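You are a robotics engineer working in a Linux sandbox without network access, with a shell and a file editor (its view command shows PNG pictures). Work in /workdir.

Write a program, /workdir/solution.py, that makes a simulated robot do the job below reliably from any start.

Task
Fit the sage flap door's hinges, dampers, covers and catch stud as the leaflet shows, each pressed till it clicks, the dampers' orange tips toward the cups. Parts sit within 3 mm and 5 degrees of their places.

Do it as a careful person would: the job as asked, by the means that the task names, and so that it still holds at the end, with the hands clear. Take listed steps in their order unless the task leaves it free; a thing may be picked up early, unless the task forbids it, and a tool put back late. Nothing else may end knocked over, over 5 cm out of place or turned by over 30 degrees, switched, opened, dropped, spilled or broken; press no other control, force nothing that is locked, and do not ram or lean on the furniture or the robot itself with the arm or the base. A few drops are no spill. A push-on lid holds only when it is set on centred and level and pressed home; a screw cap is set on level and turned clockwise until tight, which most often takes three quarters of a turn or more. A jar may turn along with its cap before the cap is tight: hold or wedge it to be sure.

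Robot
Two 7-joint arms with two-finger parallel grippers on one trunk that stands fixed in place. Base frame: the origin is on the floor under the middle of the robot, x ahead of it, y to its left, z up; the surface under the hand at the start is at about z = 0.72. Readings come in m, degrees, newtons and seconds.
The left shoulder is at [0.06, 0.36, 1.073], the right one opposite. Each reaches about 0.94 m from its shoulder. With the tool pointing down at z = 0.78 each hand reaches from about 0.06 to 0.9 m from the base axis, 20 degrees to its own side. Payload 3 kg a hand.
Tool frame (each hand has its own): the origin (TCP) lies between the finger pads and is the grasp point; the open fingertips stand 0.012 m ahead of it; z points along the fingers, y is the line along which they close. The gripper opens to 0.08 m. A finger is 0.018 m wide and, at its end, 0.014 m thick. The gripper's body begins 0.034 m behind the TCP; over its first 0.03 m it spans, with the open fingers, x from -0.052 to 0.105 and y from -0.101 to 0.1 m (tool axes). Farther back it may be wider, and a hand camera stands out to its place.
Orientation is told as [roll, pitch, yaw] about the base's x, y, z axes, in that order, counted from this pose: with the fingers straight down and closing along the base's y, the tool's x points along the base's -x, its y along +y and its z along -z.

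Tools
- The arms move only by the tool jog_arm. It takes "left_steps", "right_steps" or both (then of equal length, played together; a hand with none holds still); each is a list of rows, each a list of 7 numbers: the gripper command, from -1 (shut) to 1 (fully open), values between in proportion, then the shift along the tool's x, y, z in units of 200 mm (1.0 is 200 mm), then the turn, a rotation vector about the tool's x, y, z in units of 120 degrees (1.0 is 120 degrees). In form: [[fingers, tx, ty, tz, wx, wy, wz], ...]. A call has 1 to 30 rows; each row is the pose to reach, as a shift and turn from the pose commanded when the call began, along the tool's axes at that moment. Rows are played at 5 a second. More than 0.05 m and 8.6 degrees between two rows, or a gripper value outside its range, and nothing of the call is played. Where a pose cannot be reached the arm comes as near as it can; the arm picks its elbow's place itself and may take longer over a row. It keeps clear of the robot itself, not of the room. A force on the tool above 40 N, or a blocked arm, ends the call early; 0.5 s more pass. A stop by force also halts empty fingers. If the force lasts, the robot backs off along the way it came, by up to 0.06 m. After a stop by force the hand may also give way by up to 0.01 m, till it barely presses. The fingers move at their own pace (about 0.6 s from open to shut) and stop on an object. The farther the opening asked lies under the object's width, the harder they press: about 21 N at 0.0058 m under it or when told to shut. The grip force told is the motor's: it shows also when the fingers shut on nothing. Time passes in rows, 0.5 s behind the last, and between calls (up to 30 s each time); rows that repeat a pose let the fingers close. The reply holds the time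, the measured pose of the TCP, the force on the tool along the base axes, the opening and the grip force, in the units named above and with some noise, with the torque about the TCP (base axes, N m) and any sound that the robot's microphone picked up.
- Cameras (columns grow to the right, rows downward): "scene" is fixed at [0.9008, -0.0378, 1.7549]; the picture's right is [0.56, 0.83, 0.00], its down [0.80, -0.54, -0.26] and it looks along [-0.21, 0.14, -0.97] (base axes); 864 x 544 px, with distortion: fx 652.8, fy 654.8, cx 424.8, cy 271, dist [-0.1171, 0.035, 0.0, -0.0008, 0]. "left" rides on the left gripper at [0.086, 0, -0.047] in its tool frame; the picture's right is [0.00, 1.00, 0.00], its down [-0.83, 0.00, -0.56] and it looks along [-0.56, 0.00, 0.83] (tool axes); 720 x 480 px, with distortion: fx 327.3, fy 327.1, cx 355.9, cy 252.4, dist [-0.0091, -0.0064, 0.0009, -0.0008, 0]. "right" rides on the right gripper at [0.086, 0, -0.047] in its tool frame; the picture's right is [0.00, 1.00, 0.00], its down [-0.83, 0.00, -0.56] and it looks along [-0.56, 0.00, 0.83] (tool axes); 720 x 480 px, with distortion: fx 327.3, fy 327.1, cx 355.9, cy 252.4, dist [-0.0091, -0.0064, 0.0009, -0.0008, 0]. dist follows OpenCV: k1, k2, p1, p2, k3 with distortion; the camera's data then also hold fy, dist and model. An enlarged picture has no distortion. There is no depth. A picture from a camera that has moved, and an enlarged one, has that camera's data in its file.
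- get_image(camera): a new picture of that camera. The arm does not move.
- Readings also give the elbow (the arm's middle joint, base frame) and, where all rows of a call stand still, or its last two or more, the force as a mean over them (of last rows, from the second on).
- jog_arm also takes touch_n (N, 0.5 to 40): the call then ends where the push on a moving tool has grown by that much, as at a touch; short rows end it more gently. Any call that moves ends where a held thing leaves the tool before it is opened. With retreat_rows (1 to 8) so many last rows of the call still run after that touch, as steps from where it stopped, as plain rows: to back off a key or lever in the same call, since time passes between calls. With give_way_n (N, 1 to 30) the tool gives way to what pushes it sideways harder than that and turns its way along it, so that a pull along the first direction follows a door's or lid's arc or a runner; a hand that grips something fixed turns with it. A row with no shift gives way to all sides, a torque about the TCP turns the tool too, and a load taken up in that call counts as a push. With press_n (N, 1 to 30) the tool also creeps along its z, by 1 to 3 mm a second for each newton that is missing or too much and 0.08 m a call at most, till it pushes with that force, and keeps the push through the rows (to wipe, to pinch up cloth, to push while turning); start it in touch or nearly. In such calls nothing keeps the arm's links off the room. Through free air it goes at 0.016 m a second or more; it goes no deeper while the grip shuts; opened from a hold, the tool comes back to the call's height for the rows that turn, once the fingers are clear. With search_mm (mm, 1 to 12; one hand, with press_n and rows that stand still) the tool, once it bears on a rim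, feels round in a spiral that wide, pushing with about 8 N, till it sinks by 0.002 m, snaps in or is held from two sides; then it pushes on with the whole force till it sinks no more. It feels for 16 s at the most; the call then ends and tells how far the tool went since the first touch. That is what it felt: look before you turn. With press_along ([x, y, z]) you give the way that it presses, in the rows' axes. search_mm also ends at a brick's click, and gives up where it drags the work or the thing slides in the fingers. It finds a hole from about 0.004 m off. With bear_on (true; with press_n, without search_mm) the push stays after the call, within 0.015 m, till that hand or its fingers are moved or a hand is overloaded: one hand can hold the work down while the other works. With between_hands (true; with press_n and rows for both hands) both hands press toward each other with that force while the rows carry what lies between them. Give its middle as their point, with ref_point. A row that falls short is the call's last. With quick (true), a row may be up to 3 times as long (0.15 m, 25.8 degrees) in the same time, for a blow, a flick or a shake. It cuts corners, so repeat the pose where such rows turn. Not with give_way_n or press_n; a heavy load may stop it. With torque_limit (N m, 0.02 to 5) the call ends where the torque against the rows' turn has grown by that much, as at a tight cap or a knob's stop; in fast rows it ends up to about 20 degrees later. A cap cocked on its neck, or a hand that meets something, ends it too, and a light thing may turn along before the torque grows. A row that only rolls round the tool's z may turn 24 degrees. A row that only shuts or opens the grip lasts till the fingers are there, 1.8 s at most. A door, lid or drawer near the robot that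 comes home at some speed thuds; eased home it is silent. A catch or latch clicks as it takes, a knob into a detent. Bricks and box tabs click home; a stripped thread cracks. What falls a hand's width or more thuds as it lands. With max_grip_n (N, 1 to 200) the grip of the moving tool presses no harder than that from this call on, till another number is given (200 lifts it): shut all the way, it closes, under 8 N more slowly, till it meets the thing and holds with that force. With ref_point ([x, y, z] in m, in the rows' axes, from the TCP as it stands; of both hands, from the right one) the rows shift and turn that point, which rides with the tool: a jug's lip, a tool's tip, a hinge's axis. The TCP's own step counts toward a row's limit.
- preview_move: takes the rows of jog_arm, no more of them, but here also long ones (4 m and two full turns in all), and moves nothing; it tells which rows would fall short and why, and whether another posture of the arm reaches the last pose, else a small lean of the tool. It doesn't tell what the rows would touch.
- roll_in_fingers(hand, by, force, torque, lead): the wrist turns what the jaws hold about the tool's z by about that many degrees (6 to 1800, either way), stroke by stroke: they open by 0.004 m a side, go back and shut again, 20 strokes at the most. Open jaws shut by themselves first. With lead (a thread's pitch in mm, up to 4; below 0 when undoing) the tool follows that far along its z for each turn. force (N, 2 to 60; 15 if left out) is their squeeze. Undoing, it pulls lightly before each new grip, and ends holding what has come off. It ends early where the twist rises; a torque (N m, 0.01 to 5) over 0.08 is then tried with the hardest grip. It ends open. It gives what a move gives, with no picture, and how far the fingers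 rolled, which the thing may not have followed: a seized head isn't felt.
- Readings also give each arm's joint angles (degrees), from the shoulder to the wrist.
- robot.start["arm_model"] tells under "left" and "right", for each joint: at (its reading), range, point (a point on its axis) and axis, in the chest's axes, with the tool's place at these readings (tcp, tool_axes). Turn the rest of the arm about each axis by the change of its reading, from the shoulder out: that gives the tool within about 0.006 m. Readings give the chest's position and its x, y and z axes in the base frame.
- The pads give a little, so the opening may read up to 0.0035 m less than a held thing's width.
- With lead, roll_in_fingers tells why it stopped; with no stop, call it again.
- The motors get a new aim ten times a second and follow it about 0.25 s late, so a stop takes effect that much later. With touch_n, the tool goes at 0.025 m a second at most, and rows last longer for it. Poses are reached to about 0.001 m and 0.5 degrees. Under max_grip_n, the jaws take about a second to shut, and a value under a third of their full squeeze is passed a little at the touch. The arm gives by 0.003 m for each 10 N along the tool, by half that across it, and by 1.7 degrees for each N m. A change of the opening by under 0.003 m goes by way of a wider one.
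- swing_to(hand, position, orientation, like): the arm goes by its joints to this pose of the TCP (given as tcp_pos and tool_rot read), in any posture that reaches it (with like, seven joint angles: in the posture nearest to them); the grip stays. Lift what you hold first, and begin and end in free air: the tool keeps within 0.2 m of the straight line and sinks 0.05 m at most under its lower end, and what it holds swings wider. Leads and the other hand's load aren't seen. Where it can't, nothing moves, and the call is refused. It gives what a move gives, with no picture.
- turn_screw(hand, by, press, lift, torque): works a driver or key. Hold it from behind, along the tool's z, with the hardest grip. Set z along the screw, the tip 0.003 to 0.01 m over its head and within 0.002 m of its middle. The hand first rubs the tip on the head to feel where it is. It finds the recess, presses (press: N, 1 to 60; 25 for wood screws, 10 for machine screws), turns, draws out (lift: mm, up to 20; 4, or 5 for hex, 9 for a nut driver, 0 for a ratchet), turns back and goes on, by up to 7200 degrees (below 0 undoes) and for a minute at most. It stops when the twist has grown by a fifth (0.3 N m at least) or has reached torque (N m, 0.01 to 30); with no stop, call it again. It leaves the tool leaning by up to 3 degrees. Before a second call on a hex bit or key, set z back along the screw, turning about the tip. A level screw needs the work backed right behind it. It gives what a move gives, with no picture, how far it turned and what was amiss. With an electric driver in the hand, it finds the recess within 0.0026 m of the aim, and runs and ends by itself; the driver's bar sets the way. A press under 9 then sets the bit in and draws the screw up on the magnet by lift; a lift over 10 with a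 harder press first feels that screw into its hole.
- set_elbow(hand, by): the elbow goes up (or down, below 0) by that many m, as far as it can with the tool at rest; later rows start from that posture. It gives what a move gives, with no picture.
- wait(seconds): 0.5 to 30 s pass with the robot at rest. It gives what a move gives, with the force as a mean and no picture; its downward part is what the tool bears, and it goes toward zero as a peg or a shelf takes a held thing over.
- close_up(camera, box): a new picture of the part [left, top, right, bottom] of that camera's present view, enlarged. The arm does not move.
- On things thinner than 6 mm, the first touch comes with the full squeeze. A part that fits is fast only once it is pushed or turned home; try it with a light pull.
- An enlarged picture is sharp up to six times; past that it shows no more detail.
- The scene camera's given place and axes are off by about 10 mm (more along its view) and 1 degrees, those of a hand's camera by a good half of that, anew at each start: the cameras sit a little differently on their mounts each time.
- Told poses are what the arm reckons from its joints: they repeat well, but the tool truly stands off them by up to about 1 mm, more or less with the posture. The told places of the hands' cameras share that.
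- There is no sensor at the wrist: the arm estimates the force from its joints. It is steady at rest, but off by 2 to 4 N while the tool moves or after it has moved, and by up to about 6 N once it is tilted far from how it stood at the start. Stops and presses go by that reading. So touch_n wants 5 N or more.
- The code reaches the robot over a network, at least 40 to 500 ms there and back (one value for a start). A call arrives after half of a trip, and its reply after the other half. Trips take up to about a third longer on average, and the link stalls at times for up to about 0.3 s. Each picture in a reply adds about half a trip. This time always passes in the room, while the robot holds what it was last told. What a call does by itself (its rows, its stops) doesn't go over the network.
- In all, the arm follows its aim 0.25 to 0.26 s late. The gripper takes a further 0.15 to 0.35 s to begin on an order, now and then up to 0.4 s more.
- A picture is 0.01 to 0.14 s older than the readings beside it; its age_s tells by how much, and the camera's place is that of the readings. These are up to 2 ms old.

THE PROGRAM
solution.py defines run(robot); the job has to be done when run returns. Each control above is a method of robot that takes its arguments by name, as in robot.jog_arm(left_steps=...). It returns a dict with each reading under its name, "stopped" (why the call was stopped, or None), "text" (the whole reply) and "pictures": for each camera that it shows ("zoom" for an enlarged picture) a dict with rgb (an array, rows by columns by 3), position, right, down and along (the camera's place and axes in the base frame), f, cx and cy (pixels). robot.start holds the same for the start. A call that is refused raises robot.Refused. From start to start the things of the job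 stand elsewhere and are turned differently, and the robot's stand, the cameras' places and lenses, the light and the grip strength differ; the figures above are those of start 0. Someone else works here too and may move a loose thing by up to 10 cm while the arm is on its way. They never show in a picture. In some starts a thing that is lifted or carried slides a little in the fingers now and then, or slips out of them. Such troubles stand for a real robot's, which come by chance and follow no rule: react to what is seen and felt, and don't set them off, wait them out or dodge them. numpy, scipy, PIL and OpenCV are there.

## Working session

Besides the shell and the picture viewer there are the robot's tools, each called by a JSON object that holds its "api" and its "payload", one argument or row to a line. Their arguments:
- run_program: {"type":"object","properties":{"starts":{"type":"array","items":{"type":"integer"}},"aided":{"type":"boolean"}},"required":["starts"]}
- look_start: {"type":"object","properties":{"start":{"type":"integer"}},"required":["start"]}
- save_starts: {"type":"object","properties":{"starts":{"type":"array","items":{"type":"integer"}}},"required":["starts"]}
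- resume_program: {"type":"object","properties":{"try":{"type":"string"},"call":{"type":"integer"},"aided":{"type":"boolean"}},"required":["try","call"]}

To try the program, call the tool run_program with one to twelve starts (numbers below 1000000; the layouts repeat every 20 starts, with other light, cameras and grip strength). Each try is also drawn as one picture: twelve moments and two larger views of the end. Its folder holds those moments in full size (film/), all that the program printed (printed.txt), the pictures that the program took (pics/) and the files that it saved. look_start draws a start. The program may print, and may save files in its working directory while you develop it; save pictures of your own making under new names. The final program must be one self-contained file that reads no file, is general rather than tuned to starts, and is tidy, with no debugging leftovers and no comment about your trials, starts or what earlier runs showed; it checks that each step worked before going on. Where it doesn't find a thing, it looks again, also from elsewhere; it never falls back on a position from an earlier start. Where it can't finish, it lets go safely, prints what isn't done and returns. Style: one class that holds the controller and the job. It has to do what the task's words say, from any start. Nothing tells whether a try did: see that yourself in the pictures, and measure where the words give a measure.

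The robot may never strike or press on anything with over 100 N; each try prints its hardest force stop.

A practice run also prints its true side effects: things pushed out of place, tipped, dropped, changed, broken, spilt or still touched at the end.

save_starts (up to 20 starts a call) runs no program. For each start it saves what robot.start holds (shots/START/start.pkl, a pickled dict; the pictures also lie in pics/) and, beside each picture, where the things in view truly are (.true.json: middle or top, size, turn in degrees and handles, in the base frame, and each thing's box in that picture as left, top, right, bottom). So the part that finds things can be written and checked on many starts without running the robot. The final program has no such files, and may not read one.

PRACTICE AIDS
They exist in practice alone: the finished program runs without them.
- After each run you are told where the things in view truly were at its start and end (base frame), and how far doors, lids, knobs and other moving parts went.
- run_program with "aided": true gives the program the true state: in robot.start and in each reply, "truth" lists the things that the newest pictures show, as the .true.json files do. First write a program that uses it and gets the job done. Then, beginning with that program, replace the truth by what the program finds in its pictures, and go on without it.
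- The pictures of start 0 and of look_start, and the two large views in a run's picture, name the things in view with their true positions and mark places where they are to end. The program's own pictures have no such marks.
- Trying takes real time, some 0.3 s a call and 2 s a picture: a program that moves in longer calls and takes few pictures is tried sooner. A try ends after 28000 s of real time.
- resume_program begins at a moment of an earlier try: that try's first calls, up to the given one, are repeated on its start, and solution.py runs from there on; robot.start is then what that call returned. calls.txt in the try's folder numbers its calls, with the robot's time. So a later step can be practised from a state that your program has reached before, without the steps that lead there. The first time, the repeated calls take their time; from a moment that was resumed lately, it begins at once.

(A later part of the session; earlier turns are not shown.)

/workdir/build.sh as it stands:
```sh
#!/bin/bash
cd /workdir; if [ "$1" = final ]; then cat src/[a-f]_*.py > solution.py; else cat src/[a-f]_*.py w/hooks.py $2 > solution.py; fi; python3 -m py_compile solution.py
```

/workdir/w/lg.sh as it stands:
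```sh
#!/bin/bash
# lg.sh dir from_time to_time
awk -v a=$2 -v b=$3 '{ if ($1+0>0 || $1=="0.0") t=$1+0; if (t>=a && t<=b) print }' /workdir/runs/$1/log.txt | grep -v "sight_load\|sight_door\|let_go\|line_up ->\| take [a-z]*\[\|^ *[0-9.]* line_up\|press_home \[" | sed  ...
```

```bash
cd /workdir && cat src/d_arm.py src/e_plan.py
```

```text
# ---------------------------------------------------------------- the arms and their grasps

HANDS = ("left", "right")
OTHER = {"left": "right", "right": "left"}
SHOULDERS = {"left": np.array([0.06, 0.36, 1.073]), "right": np.array([0.06, -0.36, 1.073])}
SIDE = {"left": 1, "right": -1}
HAND_EYE = (0.086, 0, -0.047)
READY_JOINTS = [10, 0, 0, 135, 0, 47, 15]
PARKED_JOINTS = [-23, -29, -37, 145, -20, 60, -1]
DOWN = np.diag([-1.0, 1.0, -1.0, 1.0])


def tool_pose(position, yaw, lean=0.0):
    """Fingers down; a lean above 0 lifts the camera's side."""
    return pose(position, 0, lean, yaw) @ DOWN


def tool_at(model, angles):
    """The tool's pose in the chest's frame at these joint angles."""
    tool = pose(model["tcp"])
    tool[:3, :3] = np.transpose(model["tool_axes"])
    turns = np.radians(np.subtract(angles, model["at"]))[:, None] * model["axis"]
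    for joint, turn in zip(map(pose, model["point"][::-1]), turns[::-1]):
        tool = joint @ twist(np.r_[0, 0, 0, turn]) @ inverse(joint) @ tool
    return tool


def posture(hand, tools):
    """For tool poses, how far the arm is stretched (m), and the tool's turn against the arm's
    direction, counted the way that the wrist can make it."""
    arm = tools[..., :3, 3] - 0.207 * tools[..., :3, 2] - SHOULDERS[hand]
    x, y, z = np.moveaxis(np.einsum("...ij,...i->...j", tools[..., :3, :3], arm), -1, 0)
    return (np.hypot(np.hypot(x, y) - 0.088, z),
            wrapped(np.degrees(np.arctan2(-y, -x)), -45 * SIDE[hand]))


def strain(hand, tools):
    """The cost of reaching tool poses: near 0 where it is easy, infinite where it can't be done."""
    stretch, turn = posture(hand, tools)
    turn = np.abs(turn + 45 * SIDE[hand])
    across = norm(tools[..., :2, 3] - SHOULDERS[OTHER[hand]][:2], axis=-1)
    cost = (stretch / 2 + np.maximum(stretch - 0.66, 0) / 0.04 + np.maximum(turn - 130, 0) / 40
            + np.maximum(0.42 - across, 0) / 0.1)
    possible = (stretch < 0.703) & (stretch > 0.24) & (turn < 152) & (across > 0.34)
    return np.where(possible, cost, np.inf)


def meeting_pose(taker, bench):
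    """The pose well over the bench at which a hand, with its camera on top, takes a part over."""
    place = max(itertools.product((0.47, 0.52, 0.57), (0, 0.08, -0.08), [0.92]),
                key=lambda point: min(depth_in(bench, point), 0.13))
    return pose(place, pitch=-90) @ pose(roll=90 * SIDE[taker])


def way_up(tool):
    """The steepest direction that runs along the faces of the pads."""
    return unit(UP - tool[2, 1] * tool[:3, 1])


def straight(start, end, step):
    """Poses along the straight way, a step (m) apart at the most."""
    distance, angle = gap(start, end)
    count = int(max(distance / step, angle / 7)) + 1
    return [between(start, end, (k + 1) / count) for k in range(count)]


def swing(hand, start, end, step):
    """Poses along a way round the shoulder on which the wrist stays within its range."""
    def polar(tool):
        x, y, z = tool[:3, 3] - SHOULDERS[hand]
        bearing = np.degrees(np.arctan2(y, x))
        local = pose(yaw=-bearing) @ tool @ DOWN
        lean = unit(np.cross(UP, local[:3, 2])) * np.radians(tilt_of(local))
        turn = wrapped(yaw_of(twist(np.r_[0, 0, 0, -lean]) @ local), posture(hand, tool)[1])
        return np.r_[bearing, np.hypot(x, y), z, turn, lean]

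    def unpolar(bearing, radius, z, turn, *lean):
        return (pose(SHOULDERS[hand], yaw=bearing) @ twist([radius, 0, z, *lean])
                @ pose(yaw=turn) @ DOWN)

    ends = polar(start), polar(end)
    ends[1][0] = wrapped(ends[1][0], ends[0][0])
    fine = [unpolar(*values) for values in np.linspace(*ends, 9)]
    rows = 8 * max(max(np.divide(gap(a, b), (step, step * 175))) for a, b in zip(fine, fine[1:]))
    return [unpolar(*values) for values in np.linspace(*ends, int(rows) + 2)[1:]]


def finger_shape(opening):
    """Both fingers, in the tool's frame."""
    shape, inner = new_shape(), opening / MM / 2
    for side in (-1, 1):
        pad, root = (inner - 0.6, inner + 15), (inner, inner + 27)
        add_box(shape, (-9.5, 9.5), np.multiply(side, pad), (-10, 12.5), outlined=False)
        add_box(shape, (-11, 11), np.multiply(side, root), (-34, -8), outlined=False)
    return shape


@functools.cache
def hand_points(opening):
    """Points on the underside of the fingers, the body and the camera, in the tool's frame."""
    def lattice(x, y, z, spacing):
        lines = (np.linspace(a, b, int(np.ceil((b - a) / spacing)) + 1) for a, b in (x, y))
        return np.array(list(itertools.product(*lines, [z]))) * MM

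    finger = np.vstack([lattice((-9, 9), (0, 14), 12, 3.5), lattice((-9, 9), (0, 15), 0, 4),
                        lattice((-10, 10), (0, 20), -10, 4), lattice((-11, 11), (0, 27), -22, 5)])
    finger[:, 1] += opening / 2
    body = [lattice((-52, 52), (-101, 101), z, spacing) for z, spacing in ((-34, 7), (-64, 35))]
    camera = lattice((52, 105), (-24, 24), -46, 7)
    return np.vstack([finger, finger * [1, -1, 1], *body, camera])


def new_hold(tool, opening, cost, **more):
    """A place of the tool on a thing, in the thing's frame, with the opening on the way there."""
    return SimpleNamespace(tool=tool, opening=opening, cost=cost,
                           points=apply(tool, hand_points(opening)), **more)


def grasps_of(spots, spins, width, fits=True):
    """Grasps from above; spots hold y and z (mm) of the TCP and a cost. Only those with fits
    leave the part free to be pressed in."""
    return [new_hold(tool_pose(np.array([0, y, z + abs(lean) / 7]) * MM, spin, lean),
                     (width + slack) * MM, cost + abs(lean) / 40 + 0.7 * (slack < 12),
                     width=width * MM, fits=fits)
            for (y, z, cost), spin, lean, slack
            in itertools.product(spots, spins, (0, 10, -10, 20, -20), (12, 6))]


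def grasps_round(centres, spins, width, leans=range(30, 331, 10), depths=(0, 4, 8, 11)):
    """Grasps for a part that doesn't lie the right way up; the TCP stays depth (mm) short of
    a centre, the first of which is the best."""
    return [new_hold(tool_pose(np.multiply(centre, MM), spin, lean) @ pose(-depth * MM * UP),
                     (width + 12) * MM, depth / 8 + (centre != centres[0]) + 2 * (lean % 315 < 46),
                     width=width * MM, fits=False)
            for centre, spin, lean, depth in itertools.product(centres, spins, leans, depths)]


def grasps_askew(grasps):
    """These grasps rolled to either side, for a part that leans; the pads then set it straight."""
    return [new_hold(grasp.tool @ pose(0.007 * UP, roll) @ pose(-0.007 * UP), grasp.opening + 0.002,
                     grasp.cost + 3, width=grasp.width, fits=False, straight=grasp)
            for grasp in grasps for roll in (-25, 25)]


def fouls(grasp, shape):
    """Whether the hand would run into the part that it is to grasp."""
    x, y, z = apply(inverse(grasp.tool), shape.samples[:, :3]).T
    fingers = (np.abs(x) < 0.009) & (np.abs(y) > grasp.width / 2 + MM) & (z < 0.012)
    return (fingers | (np.abs(x) < 0.052) & (z < -0.034)).any()


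def settled(grasp):
    """The grasp as it is once the fingers have shut."""
    return getattr(grasp, "straight", grasp)


def grasps_aside(centre, spins, width, aside, lean=0):
    """Grasps with the pads' edges, aside (mm) off the centre, for a part that is hemmed in."""
    return [new_hold(tool_pose(np.multiply(centre, MM), spin, lean)
                     @ pose((side * aside * MM, 0, -abs(more) / 7 * MM), pitch=more),
                     (width + 7) * MM, 2.5 + abs(more) / 40, width=width * MM, fits=False)
            for spin, side, more in itertools.product(spins, (-1, 1), (0, 20, -20))]


SIDEWISE, ENDWISE = (90, -90), (0, 180)
ON_ARM = [grasp for grasp in grasps_round(
    [(0, y, 17) for y in (20, 38, 60)], SIDEWISE, 17.8,
    [0, 15, 30, 45, 135, 165, 195, 225, 315, 330, 345], depths=(5, 10))
    if not fouls(grasp, SHAPES["hinge"])]
GRASPS = {
    "hinge": (grasps_of([(16, 21, 0), (16, 25, 0.6)], SIDEWISE, 17.8)
              + grasps_of([(28, 23, 0.8), (50, 24, 1.2)], SIDEWISE, 17.8, fits=False)
              + ON_ARM + grasps_askew(ON_ARM)
              + grasps_round([(0, 0, -6)], ENDWISE, 34.6, range(60, 301, 10), depths=(4, 8))),
    "damper": (grasps_of([(0, 10, 0), (0, 15, 0.6)], SIDEWISE, 24.3)
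               + grasps_of([(-6, 13, 1.5), (-6, 18, 3)], ENDWISE, 39.1, fits=False)
               + grasps_aside((0, 0, 15), SIDEWISE, 24.3, 8)
               + grasps_round([(0, 0, 5), (0, -7, 3), (0, 7, 3)], SIDEWISE, 24.3)
               + grasps_round([(0, -6, 8)], ENDWISE, 39.1, depths=(0, 4, 7, 10))),
    "cover": (grasps_of([(0, 5, 0), (0, 8.5, 0.6)], SIDEWISE, 24.3)
              + grasps_of([(0, 8.5, 1.5)], ENDWISE, 33, fits=False)
              + grasps_aside((0, 0, 8.5), SIDEWISE, 24.3, 10)
              + grasps_aside((0, 0, 8.5), ENDWISE, 33, 7)
              + grasps_round([(0, 0, -2), (0, -10, -3), (0, 10, -3)], SIDEWISE, 24.3)
              + grasps_round([(0, 0, 1), (-9, 0, -3), (9, 0, -3)], ENDWISE, 33, depths=(0, 4, 7))),
    "stud": (grasps_of([(0, 16, 0)], SAME["stud"], 18)
             + grasps_round([(0, 0, 5.5)], SIDEWISE, 18, range(40, 131, 10))
             + grasps_round([(0, 0, 5.5)], SIDEWISE, 18, range(230, 321, 10))
             + grasps_aside((0, 0, 16), SAME["stud"], 18, 5)
             + grasps_round([(0, 0, -13)], SAME["stud"], 7.6, leans=[180], depths=[0])
             + grasps_aside((0, 0, -13), SAME["stud"], 7.6, 5, lean=180))}

# Places from which a hand's camera looks at a part: nine leans for each of 24 turns.
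VIEWPOINTS = [new_hold(pose((0, 0, 0), roll, pitch, yaw) @ tool_pose(0.1 * UP, 0), 0.06,
                       (abs(roll) + abs(pitch)) / 30)
              for yaw in range(0, 360, 15) for roll in (0, 18, -18) for pitch in (0, 18, -18)]

# To slide the door, one hand forks a corner; the other pinches the wall behind a cup hole or forks
# the opposite corner.
PINCHES = [new_hold(tool_pose((cup + [0, 18.25, 4]) * MM, spin, lean), 0.014, lean / 20, closed=0)
           for cup in CUPS for spin in (0, 180) for lean in (0, 10)]
FORKS = [new_hold(tool_pose(np.array([x * 173.6, y * 83.6, z + abs(lean) / 7]) * MM,
                            x * y * 45 + spin, lean),
                  0.048, 2 + z / 6 + abs(lean) / 20, closed=0.038)
         for x, y, z, spin, lean
         in itertools.product((-1, 1), (-1, 1), (-1, 5), (0, 180), (0, 15, -15))]


# ---------------------------------------------------------------- planning
# A world holds the poses of door, rack and leaflet, the rims of the bench and of the clutter on
# it, the loose parts, the sites that are done, the door's planned slide, the sightings that a close
# look refuted, the tool poses at which something failed and those at which the fingers bumped.

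CELL, MAP_CORNER, MAP_SIZE = 1.5 * MM, np.array([0.0, -0.9]), (900, 1200)


def fixtures(world):
    return [(shape, at) for shape, at in ((RACK, world.rack), (LEAFLET, world.leaflet))
            if at is not None]


def door_with(door, sites):
    return [(DOOR, door)] + [(SHAPES[site.kind], door @ site.seat) for site in sites]


def loose_things(parts, *but):
    return [(SHAPES[part.kind], part.at) for part in parts if id(part) not in map(id, but)]


def open_sites(world, kind=None):
    return [site for site in SITES if kind in (None, site.kind)
            and not any(site is done for done in world.done)]


def on_door(world, part):
    x, y, z = apply(inverse(world.door), corners(SHAPES[part.kind], part.at).mean(0))
    return abs(x) < 0.18 and abs(y) < 0.09 and z > 0


def relief_of(world, things):
    """Maps of the height of the fixtures and these things, with wide and narrow margins."""
    heights = np.full(MAP_SIZE, BENCH_Z, np.float32)
    for rim in world.clutter:
        cv2.fillConvexPoly(heights, np.int32((rim - MAP_CORNER) / CELL)[:, ::-1].copy(),
                           BENCH_Z + min(0.09, 2.5 * rectangle(rim)[2]))
    for shape, at in fixtures(world) + things:
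        for piece, (normals, offsets) in zip(shape.corners, shape.solids):
            points, normals = apply(at, piece), normals @ at[:3, :3].T
            cells = np.clip(np.int32(np.rint((points[:, :2] - MAP_CORNER) / CELL)), 0,
                            np.subtract(MAP_SIZE, 1))
            low, high = cells.min(0), cells.max(0) + 1
            mask = cv2.fillConvexPoly(np.zeros(high - low, np.uint8),
                                      cv2.convexHull((cells - low)[:, ::-1].copy()), 1)
            rows, columns = np.nonzero(mask) + low[:, None]
            places = np.c_[rows, columns] * CELL + MAP_CORNER
            top = np.full(len(places), points[:, 2].max())
            for normal, offset in zip(normals, offsets + normals @ at[:3, 3]):
                if normal[2] > 0.5:
                    top = np.minimum(top, (offset - places @ normal[:2]) / normal[2])
            heights[rows, columns] = np.maximum(heights[rows, columns], top)
    wide, narrow = (cv2.dilate(heights, cv2.getStructuringElement(cv2.MORPH_ELLIPSE, (size, size)))
                    for size in (9, 3))
    return SimpleNamespace(wide=wide, narrow=narrow, failures=world.failures, bumps=world.bumps)


def present_relief(world, *but):
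    return relief_of(world, door_with(world.door, world.done) + loose_things(world.loose, *but))


def altitudes(heights, points):
    cells = np.int32((points[..., :2] - MAP_CORNER) / CELL + 0.5)
    return points[..., 2] - heights.take(cells[..., 0] * MAP_SIZE[1] + cells[..., 1], mode="clip")


def headroom(heights, points):
    """How far each set of points could sink before one of them touches."""
    return altitudes(heights, points).min(-1)


def hold_costs(relief, holds, at):
    """For each hand and each hold on a thing at that pose, the cost of coming down to it:
    infinite where it is out of reach or something is hit."""
    tools = at @ np.array([hold.tool for hold in holds])
    lean = np.degrees(np.arccos(np.clip(-tools[:, 2, 2], -1, 1)))
    costs = np.array([strain(hand, tools) for hand in HANDS]) + np.maximum(lean - 20, 0) / 10
    costs[:, lean > 43] = np.inf
    viable = np.flatnonzero(costs.min(0) < np.inf)
    if len(viable):
        points = apply(at, np.array([holds[index].points for index in viable]))
        wide, narrow = (headroom(heights, points) > MM for heights in (relief.wide, relief.narrow))
        costs[:, viable] += np.where(narrow, 1.2 * ~wide, np.inf)
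    for hand, tool in relief.failures:
        close = norm(tools[:, :2, 3] - tool[:2, 3], axis=1) < 0.02
        alike = (tools[:, :3, :3] * tool[:3, :3]).sum((1, 2))
        costs[HANDS.index(hand)] += close * ((alike > 2.5) + 2 * (alike > 2.985))
    return costs


def taking_costs(relief, kind, at):
    """For each hand and each grasp, the cost of taking a part; it is high under an overhang."""
    roofed = headroom(relief.wide, rim_points(corners(SHAPES[kind], at), DOOR_Z + 0.015)) < 0
    costs = hold_costs(relief, GRASPS[kind], at) + 5 * roofed + [g.cost for g in GRASPS[kind]]
    for bump in relief.bumps:
        tools = at @ np.array([grasp.tool for grasp in GRASPS[kind]])
        off, alike = (tools - bump)[:, :3, 3], np.abs(tools[:, :3, 1] @ bump[:3, 1]) > 0.96
        beyond = (norm(np.cross(off, way_up(bump)), axis=1) < 0.008) & (off[:, 2] < 0)
        costs[:, alike & beyond] = np.inf
    return costs


def taking_now(world, part, *but):
    return taking_costs(present_relief(world, part, *but), part.kind, part.at)


def only(costs, kind, test):
    """The costs of those grasps alone that pass the test."""
    return np.where([test(grasp) for grasp in GRASPS[kind]], costs, np.inf)


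def viewing_move(world, part):
    """The hand and its two poses, about a quarter turn apart, that show a part best."""
    points = corners(SHAPES[part.kind], part.at)
    place = pose([*middle_of(part.kind, part.at)[:2], BENCH_Z + 0.017])
    tools = place @ np.array([hold.tool for hold in VIEWPOINTS])
    costs = hold_costs(present_relief(world), VIEWPOINTS, place) + [h.cost for h in VIEWPOINTS]
    for shape, at in boards_of(world):
        costs += [4 * hides(shape, apply(inverse(at), points), apply(tool, HAND_EYE)).mean()
                  for tool in inverse(at) @ tools]
    tools, costs = tools.reshape(24, 9, 4, 4), costs.reshape(2, 24, 9)
    pairs = [SimpleNamespace(cost=own[k].min() + own[k - steps].min() + abs(steps - 6) / 3,
                             hand=hand, tools=[tools[i, own[i].argmin()] for i in (k, k - steps)])
             for hand, own in zip(HANDS, costs) for k in range(24) for steps in range(3, 9)]
    return min(pairs, key=lambda move: move.cost)


def best_move(relief, kind, taking, at, targets):
    """The cheapest way to bring a part to one of the targets, given the costs of taking it."""
    usable = np.flatnonzero(taking.min(0) < np.inf)
    if not len(usable):
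        return SimpleNamespace(cost=np.inf)
    grasps = [GRASPS[kind][index] for index in usable]
    costs = np.array([taking[:, usable] + hold_costs(relief, [*map(settled, grasps)], target)
                      + gap(at, target)[1] / 500 for target in targets])
    target, hand, grasp = np.unravel_index(costs.argmin(), costs.shape)
    return SimpleNamespace(cost=costs.min(), hand=HANDS[hand], grasp=grasps[grasp],
                           target=targets[target], index=(hand, usable[grasp]))


def fitting_move(relief, kind, taking, at, seat):
    return best_move(relief, kind, only(taking, kind, lambda grasp: grasp.fits), at,
                     [seat @ pose(yaw=turn) for turn in SAME[kind]])


def from_below(grasp):
    return grasp.tool[2, 2] > 0.99


def lifting_move(world, part, taking):
    """The cheapest way to take a part that lies on its back."""
    return best_move(present_relief(world, part), part.kind, only(taking, part.kind, from_below),
                     part.at, [part.at])


def taking_over(kind, giver, held):
    """The costs of taking a part from above, crosswise to the fingers of the hand that holds it
    and so that this hand's camera will be toward the trunk."""
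    costs = np.array([[np.inf if hand == giver else grasp.cost for grasp in GRASPS[kind]]
                      for hand in HANDS])
    return only(costs, kind, lambda grasp: grasp.tool[2, 2] < -0.99
                and SIDE[giver] * grasp.tool[:3, 1] @ held.tool[:3, 0] < -0.99)


def dragging_move(world, part):
    """The cheapest way to drag a part by its top to where it can be taken."""
    relief, boards = present_relief(world, part), boards_of(world)
    points, place = apply(part.at, SHAPES[part.kind].samples[:, :3]), middle_of(part.kind, part.at)
    crest = points[points[:, 2] > points[:, 2].max() - 0.003]
    top = np.r_[crest.mean(0)[:2], crest[:, 2].max() + 0.012]
    back, depth = inverse(part.at), min(0.035, depth_in(world.bench, place))
    holds = [new_hold(back @ tool_pose(top + aside + abs(lean) / 9 * MM * UP, yaw, lean), 0.004,
                      150 * norm(aside) + abs(lean) / 15)
             for aside in disc(0.012, 0.006) for yaw in range(0, 360, 30)
             for lean in (0, 12, -12, 25, -25, 38)]
    best, first = SimpleNamespace(cost=np.inf), hold_costs(relief, holds, part.at)
    for shift in np.vstack([disc(0.032, 0.008), disc(0.09, 0.03)]):
        way = [shifted(part.at, share * shift) for share in (0.35, 0.7, 1)]
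        hemmed = (altitudes(relief.narrow, np.linspace(points, points + shift, 7)) < -0.005).sum(1)
        if (hemmed.max() == hemmed[0] and hemmed[-1] == 0
                and np.ptp(board_under(boards, np.array([place, place + 1.3 * shift]))) == 0
                and depth_in(world.bench, place + shift) > depth):
            costs = 30 * norm(shift) + sum(taking_costs(relief, part.kind, at).min()
                                           for at in way[1:])
            if costs < best.cost:
                costs += (np.max([first] + [hold_costs(relief, holds, at) for at in way], axis=0)
                          + [hold.cost for hold in holds])
                hand, hold = np.unravel_index(costs.argmin(), costs.shape)
                move = SimpleNamespace(cost=costs.min(), hand=HANDS[hand], hold=holds[hold],
                                       shift=shift)
                best = min(best, move, key=lambda entry: entry.cost)
    return best


def upright(kind):
    return resting(SHAPES[kind], *RESTS[kind][0], 0)


def next_rests(part):
    """The ways to set a part down next, the better first: upright where the wrist can turn it that
    far, else tipped so that it falls upright or onto its back, from which the other hand can take
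    it over; failing that, as it is."""
    shape, tilt = SHAPES[part.kind], tilt_of(part.at)

    def tipped(degrees):
        axis = unit(np.cross(UP, part.at[:3, 2]))
        at = twist(np.r_[0, 0, 0, axis * np.radians(degrees)]) @ part.at
        return resting(shape, *angles_of(at)[:2], MM)

    if tilt < 25:
        return [upright(part.kind)]
    if tilt < (35 if part.kind == "stud" else 60):
        return [upright(part.kind), tipped(0)]
    return [tipped(min(55, 180 - tilt) if part.kind == "stud" or tilt > 110 else -55), tipped(0)]


def spare_spots(world, part, lying, keep_clear):
    """Costs and poses, in the door's frame, of the free spots on the door, the cheapest first."""
    shape, back = SHAPES[part.kind], inverse(world.door)
    things = ([(other, back @ at) for other, at in loose_things(world.loose, part)]
              + door_with(np.eye(4), SITES)[1:])
    taken = KDTree(np.vstack([rim_points(corners(*thing)) for thing in things]))
    top = corners(shape, lying)[:, 2].max() + 4 * MM
    hands = KDTree([point[:2] for point in keep_clear if point[2] < top] + [(1, 1)])
    steady = tilt_of(lying) < 25
    limits = np.array([0.172, 0.082]) - (0 if steady else 0.015)
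    spots = []
    for yaw in range(0, 360, 45):
        rim = rim_points(corners(shape, turned(lying, yaw)))
        for shift in itertools.product(np.linspace(-0.15, 0.15, 21), np.linspace(-0.06, 0.06, 9)):
            points = rim + shift
            if (np.abs(points) < limits).all() and hands.query(points)[0].min() > 0.015:
                spot, room = shifted(turned(lying, yaw), [*shift, 0]), taken.query(points)[0].min()
                if room > 0.022:
                    spots.append((4 * gap(world.door @ spot, part.at)[0] + 40 * max(0, 0.04 - room)
                                  + steady * min(yaw, 360 - yaw) / 400, spot))
    return sorted(spots, key=lambda entry: entry[0])


def spare_move(world, part, taking, rests):
    """The cheapest move of a part to a free spot on the door, from which it can be fitted later."""
    slide, kind = world.slide, part.kind
    door = slide.goal if slide else world.door
    keep_clear = np.vstack([hold.points for hold in slide.holds.values()]) if slide else ()
    relief, later = present_relief(world, part), relief_of(world, door_with(door, world.done))
    best, tried = SimpleNamespace(cost=np.inf), 0
    for lying in rests:
        for cost, spot in spare_spots(world, part, lying, keep_clear):
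            move = best_move(relief, kind, taking, part.at, [world.door @ spot])
            move.cost += cost + 10 * near(world.door @ spot, part.at, 0.03, 20)
            if move.cost < best.cost and tilt_of(lying) < 25:
                again = taking_costs(later, kind, door @ spot)
                then = [fitting_move(later, kind, again, door @ spot, door @ site.seat).cost
                        for site in open_sites(world, kind)]
                move.cost += min(then) / 2 + np.minimum(then, 10).mean() / 2
            best = min(best, move, key=lambda entry: entry.cost)
            tried += best.cost < np.inf
            if tried > 150:
                break
        if tried:
            break
    return best


def site_reach(doors, site):
    """The tool's poses for fitting a site and each hand's costs for them, for poses of the door."""
    grasps = [grasp for grasp in GRASPS[site.kind] if grasp.fits and grasp.cost <= 0.5]
    tools = [doors @ (site.seat @ grasp.tool) for grasp in grasps]
    return tools, np.array([[grasp.cost + strain(hand, tool) for grasp, tool in zip(grasps, tools)]
                            for hand in HANDS])


def site_strain(doors, sites):
    """The cost of reaching the hardest of the sites, for each pose of the door."""
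    return np.max([site_reach(doors, site)[1].min((0, 1)) for site in sites], axis=0)


def door_room(doors, points):
    """How far the nearest of the points lies outside the door's rim, for each pose of the door."""
    room = np.inf
    for some in np.array_split(points, len(points) // 20 + 1):
        local = (some - doors[..., None, :2, 3]) @ doors[..., :2, :2]
        room = np.minimum(room, (np.abs(local) - (0.18, 0.09)).max(-1).min(-1))
    return room


def rim_points(points, *height):
    """Points along the rim of these as seen from above; in space if a height is given."""
    rim = [np.r_[corner, height] for corner in cv2.convexHull(np.float32(points[:, :2]))[:, 0]]
    return np.vstack([np.linspace(a, b, int(norm(b - a) / 0.01) + 2)
                      for a, b in zip(rim, np.roll(rim, -1, 0))])


def door_way(start, goal):
    farthest = norm(corners(DOOR, goal) - corners(DOOR, start), axis=1).max()
    shares = np.linspace(0, 1, int(farthest / 0.012) + 3)
    return np.array([between(start, goal, share) for share in shares])


def door_holds(world, way, things):
    """The cheapest pair of holds, one for each hand, that can slide the door along the way, past
    these things."""
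    holds, pairs = PINCHES + FORKS, []
    costs = np.max([hold_costs(relief_of(world, door_with(door, world.done)[1:] + things),
                               holds, door) for door in way[[0, len(way) // 2, -1]]], axis=0)
    for (i, left), (k, right) in itertools.product(enumerate(holds), repeat=2):
        cost = costs[0, i] + costs[1, k] + left.cost + right.cost
        span = way[0, :3, :3] @ (left.tool - right.tool)[:3, 3]
        if (cost < np.inf and span[1] > 0
                and norm(span) > (0.38 if left.closed == right.closed else 0.28)):
            pairs.append((cost, dict(left=left, right=right)))
    return min(pairs, key=lambda pair: pair[0])[1] if pairs else None


def door_move(world, *hemmed):
    """The cheapest slide of the door that brings all open sites within reach and makes room for
    taking these parts, or None."""
    turns = [turned(world.door, turn) for turn in range(-28, 29, 4)]
    shifts = list(itertools.product(np.arange(-0.16, 0.161, 0.008), repeat=2))
    doors, things = np.repeat(turns, len(shifts), axis=0), loose_things(hemmed)
    doors[:, :2, 3] += np.tile(shifts, (len(turns), 1))
    fixed = np.vstack([rim_points(rim) for rim in
                       [corners(*thing) for thing in fixtures(world) + things] + world.clutter])
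    margin = min(0.008, door_room(world.door, fixed) - MM)
    doors = doors[door_room(doors, fixed) > 0.008]
    costs = site_strain(pose((0.006, 0, 0)) @ doors, open_sites(world))
    doors, costs = doors[costs < 1.7], costs[costs < 1.7]
    rim = corners(DOOR, np.eye(4))[4:8]
    costs += 10 * norm((doors - world.door) @ np.c_[rim, [1] * 4].T, axis=1).mean(1)
    for part in world.loose:
        if not on_door(world, part):
            close = door_room(doors, corners(SHAPES[part.kind], part.at)[:, :2]) < 0.025
            costs += close * (0.4 if part.kind in ("damper", "cover") else 0.8)

    def frees(part, door):
        relief = relief_of(world, door_with(door, world.done))
        return taking_costs(relief, part.kind, part.at).min() < np.inf

    for goal in doors[np.argsort(costs)[::11 if hemmed else 1][:600]]:
        borne = [depth_in(world.bench, point)
                 for point in apply(goal, [(0, 0, 0), STUD_HOLE * MM, *np.multiply(CUPS, MM)])]
        way = door_way(world.door, goal)
        if (borne[0] > 0.07 and min(borne) > 0.025 and door_room(way, fixed).min() > margin
                and all(frees(part, door) for part in hemmed for door in way[-2:])):
            holds = door_holds(world, way, things)
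            if holds:
                return SimpleNamespace(goal=goal, way=way, holds=holds)
    return None


def in_the_way(world, part):
    """Whether a loose part hinders the door's slide or another part, or would be hard to take
    when its turn comes."""
    slide, at = world.slide, part.at
    door = slide.goal if slide else world.door
    if slide:
        alone = relief_of(world, loose_things([part])).wide
        alone[alone == relief_of(world, []).wide] = 0
        riding = on_door(world, part)
        if any(headroom(alone, apply(stage, hold.points)) < MM
               for hold in slide.holds.values() for stage in slide.way[:1 if riding else None]):
            return True
        if riding:
            at = door @ inverse(world.door) @ at
        else:
            room = door_room(slide.way, rim_points(corners(SHAPES[part.kind], at)))
            if room.min() < min(0.008, room[0] - MM):
                return True
    last = max(index for index, site in enumerate(SITES) if site.kind == part.kind)
    bare, later = (taking_costs(relief_of(world, door_with(door, sites)), part.kind, at).min()
                   for sites in (world.done, SITES[:last + 1]))
    seats = KDTree(np.vstack([rim_points(corners(*thing))
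                              for thing in door_with(door, open_sites(world))[1:]]))
    room = seats.query(rim_points(corners(SHAPES[part.kind], at)))[0].min()
    return (on_door(world, part) and room < 0.012) or later == np.inf or later > bare + 2.5
```

```bash
cd /workdir && sed -n 296,332p src/f_job.py; cat src/b_kit.py; cat w/hooks.py; ./build.sh
```

```text
    def sight_load(self, more=np.zeros((0, 3))):
        """Measures how the held part sits in the fingers, in a view that shows more points too."""
        load, tool = self.load, self.tool(self.load.hand)
        view = self.look(load.hand, np.vstack([corners(load.shape, tool @ load.held), more]), 0.012)
        guesses = [tool @ pose(pitch=slip) @ load.held for slip in (0, -6, 6, -12, 12, -18, 18)]
        mark, at = locate(view, load.shape, guesses, disc(0.009, 1.5 * MM, *tool[:3, [0, 2]].T),
                          firmness((3, 1.2, 3), (1.5, 5, 1.5), tool))
        require(mark > 0.35, f"the {load.part.kind} isn't seen in the fingers")
        load.held = inverse(tool) @ at
        view.cover.append((load.shape, at))
        return view

    def confirm(self, hand, site):
        """Tells whether the part at a done site under a hand sits in its place, also on a door
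        that has slid a little. If it doesn't, the site is open again."""
        world, shape = self.world, SHAPES[site.kind]
        others = [other for other in world.done if other is not site]
        for slid in (False, True):
            if slid:
                around = apply(world.door @ site.seat, disc(0.05, 0.01))
                with contextlib.suppress(RuntimeError):
                    self.sight_door(self.look(hand, around), site.seat)
            seat = world.door @ site.seat
            view = self.look(hand, corners(shape, seat), 0.015)
            view.cover += door_with(world.door, others)
            mark, at = best_fit([view], shape, [seat, shifted(seat, 4 * MM * UP)],
                                firmness((2, 2, 2), (2, 2, 2)))
            if mark > 0.3 and near(seat, at, 0.003, 5):
                return True
        world.done = others
        return False

    # ------------------------------------------------------------ handling parts

    def approach(self, part, plan):
        """Brings a hand over a part and measures it. Gives the move that plan makes of the costs


# ---------------------------------------------------------------- the kit and the bench
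# The door's origin is the middle of its top face, with the cup holes toward +y. A hinge's origin
# is the middle of its cup, level with the door's face, with its arm along +y. A clip's origin is
# the middle of the face that rests on the hinge's arm; the stud's is the middle under its head.

BENCH_Z, MAT_Z, RACK_Z, DOOR_Z = 0.72, 0.722, 0.738, 0.7408
CUPS = [np.array([side * 115.0, 68.5, 0]) for side in (-1, 1)]
STUD_HOLE = np.array([0, -62.0, 0])
RACK_CUPS = [np.array([0, y, 0.0]) for y in (-75, 55)]
ARM_TOP = 23.3


def add_hinge_holes(shape, cup):
    add_hole(shape, cup, 17.5)
    for side in (-1, 1):
        add_hole(shape, cup + [side * 22.75, -9.5, 0], 4.15, facets=16)


def add_board(shape, width, depth, thickness):
    """A board of which only the top face's rim counts as an edge."""
    rim = np.array([(-1, -1, 0), (1, -1, 0), (1, 1, 0), (-1, 1, 0)]) * [width / 2, depth / 2, 0]
    for k in range(4):
        add_edge(shape, rim[k - 1], rim[k], UP, np.cross(rim[k] - rim[k - 1], UP), crease=False)
    add_prism(shape, rim[:, :2], (-thickness, 0), outlined=False)


def door_shape():
    shape = new_shape(4.0)
    add_box(shape, (-180, 180), (-90, 90), (-18.8, 0))
    shape.spacing = 1.5
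    for cup in CUPS:
        add_hinge_holes(shape, cup)
    add_hole(shape, STUD_HOLE, 4.15, facets=16)
    return shape


def rack_shape():
    """The board that holds the hinges, with a rest for each one's arm."""
    shape = new_shape(4.0)
    add_board(shape, 80, 287, 18)
    for cup in RACK_CUPS:
        add_hinge_holes(shape, cup)
        add_box(shape, (-21, 21), (cup[1] + 65, cup[1] + 75), (0, 10.3), creases=False)
    add_hole(shape, np.array([0, -124.0, 0]), 4.15, facets=16)
    return shape


def leaflet_shape():
    """The slanted stand; its origin is the middle of its low edge, on the bench."""
    shape = new_shape(6.0)
    wedge = [(0, 0), (306, 0), (265, 147), (0, 3)]
    add_prism(shape, wedge, (-210, 210), axis=0, outlined=False)
    sheet = np.array([(-210, 0, 3), (210, 0, 3), (210, 265, 147), (-210, 265, 147)], float)
    for k in range(4):
        add_edge(shape, sheet[k - 1], sheet[k], UP, UP, piece=0)
    return shape


def hinge_shape():
    """The arm with its three ribs, two wings with their dowels, the cup and the knuckle."""
    shape = new_shape()
    add_box(shape, (-8.9, 8.9), (5, 78.2), (10.3, ARM_TOP), fillet=0.8)
    for y in (7.4, 38.3, 75.1):
        rib = [(y - 1.1, ARM_TOP), (y + 1.1, ARM_TOP), (y + 0.45, 26.7), (y - 0.45, 26.7)]
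        add_prism(shape, rib, (-9, 9), axis=0, creases=False)
    for side in (-1, 1):
        add_box(shape, (side * 15, side * 30.8), (-17.4, -1), (0, 1.4), fillet=0.3)
        add_lathe(shape, (side * 22.75, -9.5, 0), [(-10, 2.5), (-8, 3.8), (0, 3.8)], facets=12)
    add_lathe(shape, (0, 0, 0), [(-11.5, 15.8), (-9.5, 17.3), (1.3, 17.3)])
    add_box(shape, (-7, 7), (0, 12), (8, 20.5), outlined=False)
    add_hole(shape, np.array([0, 0, 1.3]), 15.4)
    return shape


def clip_shape(length, height, legs, fillet):
    """A body with two legs that straddle a hinge's arm."""
    shape, ends = new_shape(1.0), (-length / 2, length / 2)
    add_box(shape, (-12.15, 12.15), ends, (0, height), fillet=fillet, creases=False)
    leg = [(9.3, 0), (12.15, 0), (12.15, -legs), (10.8, -legs), (9.3, 2.3 - legs)]
    for side in (-1, 1):
        add_prism(shape, [(side * x, z) for x, z in leg], ends, axis=1, creases=False)
    return shape


def damper_shape():
    shape = clip_shape(27, 14.3, 8.7, 2.1)
    rod, tip = [(-21.5, 2.8), (-13.5, 2.8)], [(-25.6, 3), (-24.6, 4), (-22.5, 4), (-21.5, 3)]
    for profile in (rod, tip):
        add_lathe(shape, (0, 0, 9.2), profile, axis=1, facets=12)
    return shape


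def stud_shape():
    shape = new_shape(1.0)
    add_lathe(shape, (0, 0, 0), [(0, 8), (1, 9), (10, 9), (11, 8)])
    add_lathe(shape, (0, 0, 0), [(-9, 2.2), (-6, 3.8), (0, 3.8)], facets=16)
    return shape


DOOR, RACK, LEAFLET = door_shape(), rack_shape(), leaflet_shape()
SHAPES = {"hinge": hinge_shape(), "damper": damper_shape(),
          "cover": clip_shape(33, 4, 10.85, 1.4), "stud": stud_shape()}

# Roll and pitch of each way in which a part can lie, the right way up first; how many of them are
# usual; the ways in which it may lean on something; and the step in which it is sought.
RESTS = {"hinge": [(-19, 0), (-4, 0), (180, 0), (0, 130), (0, -130), (-38, 0),
                   (-19, 35), (-19, -35)],
         "damper": [(0, 0), (180, 0), (0, 90), (0, -90), (-90, 0), (51, 0)],
         "cover": [(0, 0), (180, 0), (0, 90), (90, 0)],
         "stud": [(0, 0), (180, 0), (90, 0), (57, 0)]}
USUAL = {"hinge": 2, "damper": 1, "cover": 1, "stud": 4}
ALL_ROUND = [(roll, pitch) for pitch in range(-75, 76, 25)
             for roll in np.arange(0, 359, 360 / round(14 * np.cos(np.radians(pitch))))]
LEANS = {"hinge": list(itertools.product(range(-45, 31, 12),
                                         [*range(-45, 46, 15), *range(90, 271, 45)])),
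         "damper": ALL_ROUND, "cover": ALL_ROUND, "stud": [(30, 0), (120, 0), (150, 0)]}
STEPS = {"hinge": 3 * MM, "damper": 2 * MM, "cover": 2 * MM, "stud": 2 * MM}

# The colour of each piece of a part, where it tells anything.
PAINT = {"hinge": ["grey"] + [None] * 9, "damper": ["slate", "slate", "slate", None, "orange"],
         "cover": ["black"] * 3, "stud": ["brass", "pale"]}

# The seats on the door in the leaflet's order, and the turns that leave a part the same.
SITES = [SimpleNamespace(name=f"{kind} {number}", kind=kind, seat=pose((cup + on_hinge) * MM))
         for kind, on_hinge in (("hinge", 0), ("damper", [0, 22.85, ARM_TOP]),
                                ("cover", [0, 56.7, ARM_TOP]))
         for number, cup in enumerate(CUPS, 1)]
SITES.append(SimpleNamespace(name="stud", kind="stud", seat=pose(STUD_HOLE * MM)))
SAME = {"hinge": [0], "damper": [0], "cover": [0, 180], "stud": range(0, 360, 30)}


# ================================================================ development hooks
import pickle, time, traceback
_n=[0]; _log=open('log.txt','w'); _F=[None]
def _say(*a):
    print('%6.1f'%(_F[0].readings['time_s'] if _F[0] else 0),*a,file=_log,flush=True)
def _fmt(X): return 'None' if X is None else '[%.1f %.1f %.1f | %.1f %.1f %.1f]'%(*X[:3,3]*1e3,*Rotation.from_matrix(X[:3,:3]).as_euler('xyz',degrees=True))
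def _name(shape):
    for k,v in list(SHAPES.items())+[('door',DOOR),('rack',RACK),('leaflet',LEAFLET)]:
        if v is shape: return k
    return 'site'
def _draw(v,items,name):
    im=(255*(np.ascontiguousarray(v.rgb[:,:,::-1])/255.)**0.7).astype(np.uint8)
    for sh,T in items:
        for p in edges(v,sh,T)[1]: cv2.circle(im,(int(p[0]*16),int(p[1]*16)),16,(0,255,0),-1,cv2.LINE_AA,4)
    _n[0]+=1; fn='o%03d_%s'%(_n[0],name); cv2.imwrite(fn+'.jpg',im); return fn
def _bare(v): return dict(rgb=cv2.imencode('.png',v.rgb)[1],f=v.f,centre=v.centre,pose=v.pose,cover=v.cover,tool=v.cover[0][1] if v.cover else None)
_best_fit=best_fit
def best_fit(views,shape,starts,firm,*a,**k):
    m,at=_best_fit(views,shape,starts,firm,*a,**k)
    for view in views:
        fn=_draw(view,[(shape,at)] if at is not None else [],_name(shape))
        if len(view.cover): pickle.dump((_bare(view),shape,starts,at),open(fn+'.pkl','wb'))
    _say('   fit',fn,'%.2f'%m,_fmt(at))
    return m,at
_sightings=sightings
def sightings(view,hue,world,thorough):
    t=time.process_time(); ps=[]; w={**vars(world),'slide':None,'loose':[],'done':[s.name for s in world.done]}
    for p in _sightings(view,hue,world,thorough):
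        _say('   seen',p.kind+_fmt(p.at),'%.2f'%p.mark); ps.append(p); yield p
    fn=_draw(view,loose_things(ps)+fixtures(world)+[(DOOR,world.door)],'survey')
    pickle.dump((_bare(view),w),open(fn+'.pkl','wb'))
    _say('   parts',fn,'%.0fs'%(time.process_time()-t),'door',_fmt(world.door),'clutter',len(world.clutter),'loose',len(world.loose))
def _short(a):
    if isinstance(a,np.ndarray) and a.shape==(4,4): return _fmt(a)
    if isinstance(a,SimpleNamespace): return getattr(a,'name',None) or (a.kind+_fmt(a.at) if hasattr(a,'kind') else ('goal'+_fmt(a.goal) if hasattr(a,'goal') else ('%s cost %.1f grasp %s open %.0f'%(a.hand,a.cost,_fmt(a.grasp.tool@DOWN),a.grasp.opening*1e3) if hasattr(a,'grasp') else '.')))
    if isinstance(a,float): return '%.4f'%a
    return '' if callable(a) else str(a)[:60]
def _wrap(name):
    f=getattr(DoorFitter,name)
    def g(self,*a,**k):
        _F[0]=self; _say(name,*map(_short,a),*[f'{x}={_short(y)}' for x,y in k.items()])
        r=f(self,*a,**k)
        if name=='calibrate': _say('  corr',*[c+_fmt(x) for c,x in self.corrections.items()],'door',_fmt(self.world.door))
        if name=='sight_load': _say('   held',_fmt(self.load.held))
        if r is not None and name!='sight_load': _say('  ',name,'->',_short(r))
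        return r
    setattr(DoorFitter,name,g)
for _m in vars(DoorFitter).copy():
    if not _m.startswith('_') and _m not in 'route heed view_of hand_room plans stand_back grip tool width push play follow move rise set_fingers travel park hover carrier zoom look advance work feel_down'.split(): _wrap(_m)
_play=DoorFitter.play
def _p(self,ways,**o):
    _F[0]=self
    try: return _play(self,ways,**o)
    finally:
        r=self.readings; extra=[x[:60 if 'as much as was asked' in x else 170] for x in r['text'].split('\n') if not x.startswith(('left','right','chest','time_s')) and x.strip()]
        for h,w in ways.items():
            d,a=gap(self.tool(h),w[-1])
            if o or extra or d>0.004 or a>1 or len(ways)>1 or (self.openings[h]==0 and len(w)==3): _say('     play',h,len(w),{k:v for k,v in o.items() if k!='press_along'},'left',np.round((self.tool(h)-w[-1])[:3,3]*1e3,1),'%.1fdeg'%a,'z %.1f'%(self.tool(h)[2,3]*1e3),'F',r.get(h+'_mean force',r[h+'_contact_force']),'w',r[h+'_width'],*extra,*(['J',r[h+'_joint angles']] if d>0.004 and not o else []))
DoorFitter.play=_p
_park=DoorFitter.park
def _pk(self,*hands):
    t=self.readings['time_s']; _park(self,*hands)
    if self.readings['time_s']>t:
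        for h in hands: _say('     parked',h,np.round(self.readings[h+'_joint angles']).astype(int).tolist(),self.readings[h+'_elbow'])
DoorFitter.park=_pk
_print=print
def print(*a,**k):
    _print(*a,**k)
    if 'file' not in k: _say('##',*a)
def run(robot):
    t=time.time(); f=DoorFitter(robot); f.troubles=(RuntimeError,robot.Refused)
    try: f.work()
    except Exception: print(traceback.format_exc()[-900:])
    print('clicks',f.clicks,'real %.0fs cpu %.0fs'%(time.time()-t,time.process_time()))
```

```bash
cd /workdir && sed -n 265,285p runs/039_start231/calls.txt | cut -c1-150; w/lg.sh 039_start231 520 600 160 | head -50; sed -n 232,246p runs/036_start200/calls.txt | cut -c1-150
```

```text
265 544.8 s set_elbow
266 547.4 s jog_arm
267 548.6 s jog_arm
268 548.6 s close_up
269 550.2 s jog_arm
270 552.5 s jog_arm
271 554.1 s jog_arm
272 555.5 s jog_arm
273 556.5 s jog_arm
274 558.6 s jog_arm
275 560.0 s jog_arm
276 561.8 s jog_arm
277 563.6 s jog_arm
278 567.4 s jog_arm
279 570.9 s jog_arm
280 572.5 s swing_to
281 572.6 s close_up
282 572.7 s close_up
283 572.8 s close_up
284 572.9 s close_up
285 573.0 s close_up
 548.6 sight_part left hinge[569.5 152.1 737.6 | 0.1 -0.8 -45.2]
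 548.6 fit o061_hinge 0.55 [569.4 151.9 738.0 | -0.4 -0.5 -45.1]
 548.6 fit o062_hinge 0.55 [569.4 151.9 738.0 | -0.4 -0.5 -45.1]
 548.6 approach -> left cost 0.0 grasp [0.0 16.0 21.0 | 0.0 0.0 -90.0] open 30
 552.5 play left 9 {'touch_n': 8} left [-0.2 0.6 -0.8] 0.3deg z 758.1 F [-0.5, 0.6, 0.9] w 0.03
 554.1 play left 3 {} left [ 0. -0.1 0. ] 0.0deg z 758.1 F [-0.02, 0.42, 0.94] w 0.0177
 558.6 play left 6 {} left [-0.7 -0.1 0.3] 0.3deg z 796.3 F [0.4, 0.4, 0.8] w 0.0 stopped in row 6 (left hand): the held thing left the tool; the commanded pose
 558.6 ## Setback: the hinge slipped out of the fingers.
 558.6 recover
 558.6 back_off left
 561.8 survey
 570.9 unwind left [-23, -29, -37, 145, -20, 60, -1]
 572.5 parked left [-24, -29, -36, 145, -19, 60, -2] [-0.0449, 0.3671, 1.3819]
 572.5 parked right [-24, -29, -36, 145, -19, 60, -2] [-0.044, -0.367, 1.3819]
 572.5 fit o063_site 0.80 [680.0 -101.6 743.9 | -0.4 -0.2 -70.6]
 572.5 seen hinge[527.7 48.5 753.0 | -30.5 37.6 -79.1] 0.62
 572.5 seen hinge[645.5 107.4 737.1 | -18.7 -4.3 -71.3] 0.30
 572.5 study hinge[645.5 107.4 737.1 | -18.7 -4.3 -71.3]
 598.5 fit o065_hinge 0.68 [647.4 104.7 739.0 | -19.6 -18.8 -68.7]
 598.5 study -> True
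 598.5 seen stud[396.4 23.7 728.4 | 0.5 0.5 0.1] 0.67
 598.5 seen damper[538.3 -136.3 728.9 | 1.7 0.1 160.4] 0.64
 598.5 seen cover[645.2 -179.3 751.4 | -0.1 2.0 110.2] 0.59
 598.5 seen damper[508.4 -54.2 728.6 | -0.2 -0.1 -16.2] 0.57
 598.5 seen cover[600.4 -50.0 751.5 | 1.4 -0.7 109.5] 0.56
 598.5 parts o066_survey 17s door [680.2 -101.7 740.8 | 0.0 0.0 -70.6] clutter 8 loose 7
 598.5 fit_part hinge[647.4 104.7 739.0 | -19.6 -18.8 -68.7] hinge 1
 598.5 approach hinge[647.4 104.7 739.0 | -19.6 -18.8 -68.7] 
232 553.6 s jog_arm
233 554.7 s jog_arm
234 556.2 s jog_arm
235 557.7 s jog_arm
236 559.4 s jog_arm
237 560.8 s jog_arm
238 562.6 s jog_arm
239 564.3 s jog_arm
240 567.4 s jog_arm
241 570.4 s jog_arm
242 571.8 s swing_to
243 571.9 s close_up
244 572.1 s close_up
245 572.4 s close_up
246 572.6 s close_up
```

{"api": "resume_program", "payload": {
  "try": "039_start231",
  "call": 280
}}

```text
start 231: the program crashed; ended at 573 s after 0 calls; force stops 0; side effects: none; picture: runs/040_start231/film.png
truly, at the start (base frame, m): sage flap door middle [0.764, -0.04, 0.731], turned -44.0 degrees; press-in hinge middle [0.499, 0.082, 0.746], turned -45.0 degrees; soft-close damper middle [0.507, -0.061, 0.731], turned -16.0 degrees; arm cover middle [0.625, -0.098, 0.729], turned 163.0 degrees; press-in hinge middle [0.591, 0.174, 0.746], turned -45.0 degrees; soft-close damper middle [0.541, -0.131, 0.731], turned 160.0 degrees; arm cover middle [0.723, -0.217, 0.727], turned 70.0 degrees; catch stud middle [0.398, 0.022, 0.73], turned 87.0 degrees; flap door leaflet middle [0.944, 0.2, 0.794], turned -49.0 degrees
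truly, at the end (base frame, m): sage flap door middle [0.68, -0.102, 0.731], turned -70.0 degrees; press-in hinge middle [0.556, 0.059, 0.746], turned -79.0 degrees; soft-close damper middle [0.507, -0.061, 0.731], turned -16.0 degrees; arm cover middle [0.6, -0.051, 0.748], turned 109.0 degrees; press-in hinge middle [0.677, 0.115, 0.736], turned -69.0 degrees; soft-close damper middle [0.541, -0.131, 0.731], turned 160.0 degrees; arm cover middle [0.645, -0.179, 0.748], turned -70.0 degrees; catch stud middle [0.398, 0.022, 0.73], turned 87.0 degrees
Traceback (most recent call last):
  File "solution.py", line 2308, in run
    t=time.time(); f=DoorFitter(robot); f.troubles=(RuntimeError,robot.Refused)
                     ~~~~~~~~~~^^^^^^^
  File "solution.py", line 1616, in __init__
    self.mounts = {name: inverse(self.carrier(name)) @ camera_of(self.lenses[name])
                                                                 ~~~~~~~~~~~^^^^^^
KeyError: 'scene'
```

{"api": "resume_program", "payload": {
  "try": "039_start231",
  "call": 279
}}

```text
start 231: the program crashed; ended at 571 s after 0 calls; force stops 0; side effects: none; picture: runs/041_start231/film.png
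truly, at the start (base frame, m): sage flap door middle [0.764, -0.04, 0.731], turned -44.0 degrees; press-in hinge middle [0.499, 0.082, 0.746], turned -45.0 degrees; soft-close damper middle [0.507, -0.061, 0.731], turned -16.0 degrees; arm cover middle [0.625, -0.098, 0.729], turned 163.0 degrees; press-in hinge middle [0.591, 0.174, 0.746], turned -45.0 degrees; soft-close damper middle [0.541, -0.131, 0.731], turned 160.0 degrees; arm cover middle [0.723, -0.217, 0.727], turned 70.0 degrees; catch stud middle [0.398, 0.022, 0.73], turned 87.0 degrees; flap door leaflet middle [0.944, 0.2, 0.794], turned -49.0 degrees
truly, at the end (base frame, m): sage flap door middle [0.68, -0.102, 0.731], turned -70.0 degrees; press-in hinge middle [0.556, 0.059, 0.746], turned -79.0 degrees; soft-close damper middle [0.507, -0.061, 0.731], turned -16.0 degrees; arm cover middle [0.6, -0.051, 0.748], turned 109.0 degrees; press-in hinge middle [0.677, 0.115, 0.736], turned -69.0 degrees; soft-close damper middle [0.541, -0.131, 0.731], turned 160.0 degrees; arm cover middle [0.645, -0.179, 0.748], turned -70.0 degrees; catch stud middle [0.398, 0.022, 0.73], turned 87.0 degrees
Traceback (most recent call last):
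  File "solution.py", line 2308, in run
    t=time.time(); f=DoorFitter(robot); f.troubles=(RuntimeError,robot.Refused)
                     ~~~~~~~~~~^^^^^^^
  File "solution.py", line 1616, in __init__
    self.mounts = {name: inverse(self.carrier(name)) @ camera_of(self.lenses[name])
                                                                 ~~~~~~~~~~~^^^^^^
KeyError: 'scene'
```

```bash
cd /workdir && ls w/*.py; grep -n "pictures\|arm_model" w/x*.py w/hooks.py | head; cat w/mc2.txt
```

```text
w/cal0.py
w/cases.py
w/core0.py
w/dd.py
w/dev.py
w/e1.py
w/e2.py
w/e3.py
w/e4.py
w/e5.py
w/e6.py
w/e7.py
w/e8.py
w/ed.py
w/geo1.py
w/hooks.py
w/lib0.py
w/mont.py
w/off.py
w/reach.py
w/show.py
w/t1.py
w/t10.py
w/t11.py
w/t12.py
w/t13.py
w/t14.py
w/t15.py
w/t16.py
w/t17.py
w/t18.py
w/t19.py
w/t2.py
w/t20.py
w/t21.py
w/t22.py
w/t3.py
w/t4.py
w/t5.py
w/t6.py
w/t7.py
w/t8.py
w/t9.py
w/v1.py
w/v2.py
w/x1.py
w/x10.py
w/x2.py
w/x3.py
w/x4.py
w/x5.py
w/x6.py
w/x7.py
w/x8.py
w/x9.py
w/x10.py:3:    rng=np.random.default_rng(int(abs(robot.start['left_tcp_pos'][0])*1e4+abs(robot.start['right_tcp_pos'][1])*1e4+robot.start['pictures']['scene']['f']*10))
w/x8.py:4:    rng=np.random.default_rng(int(abs(robot.start['left_tcp_pos'][0])*1e4+abs(robot.start['right_tcp_pos'][1])*1e4+robot.start['pictures']['scene']['f']*10))
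358 DROP-cover (90) FAIL the cover can't be taken [825.7 -82.4 732.2][109.   89.9  44.5] bench 235 20s
419 DROP-cover (63) DRAG-c10 (90) FAIL the cover can't be taken [816.  -27.8 732.2][169.5  89.8 122.2] bench 235 17s
```

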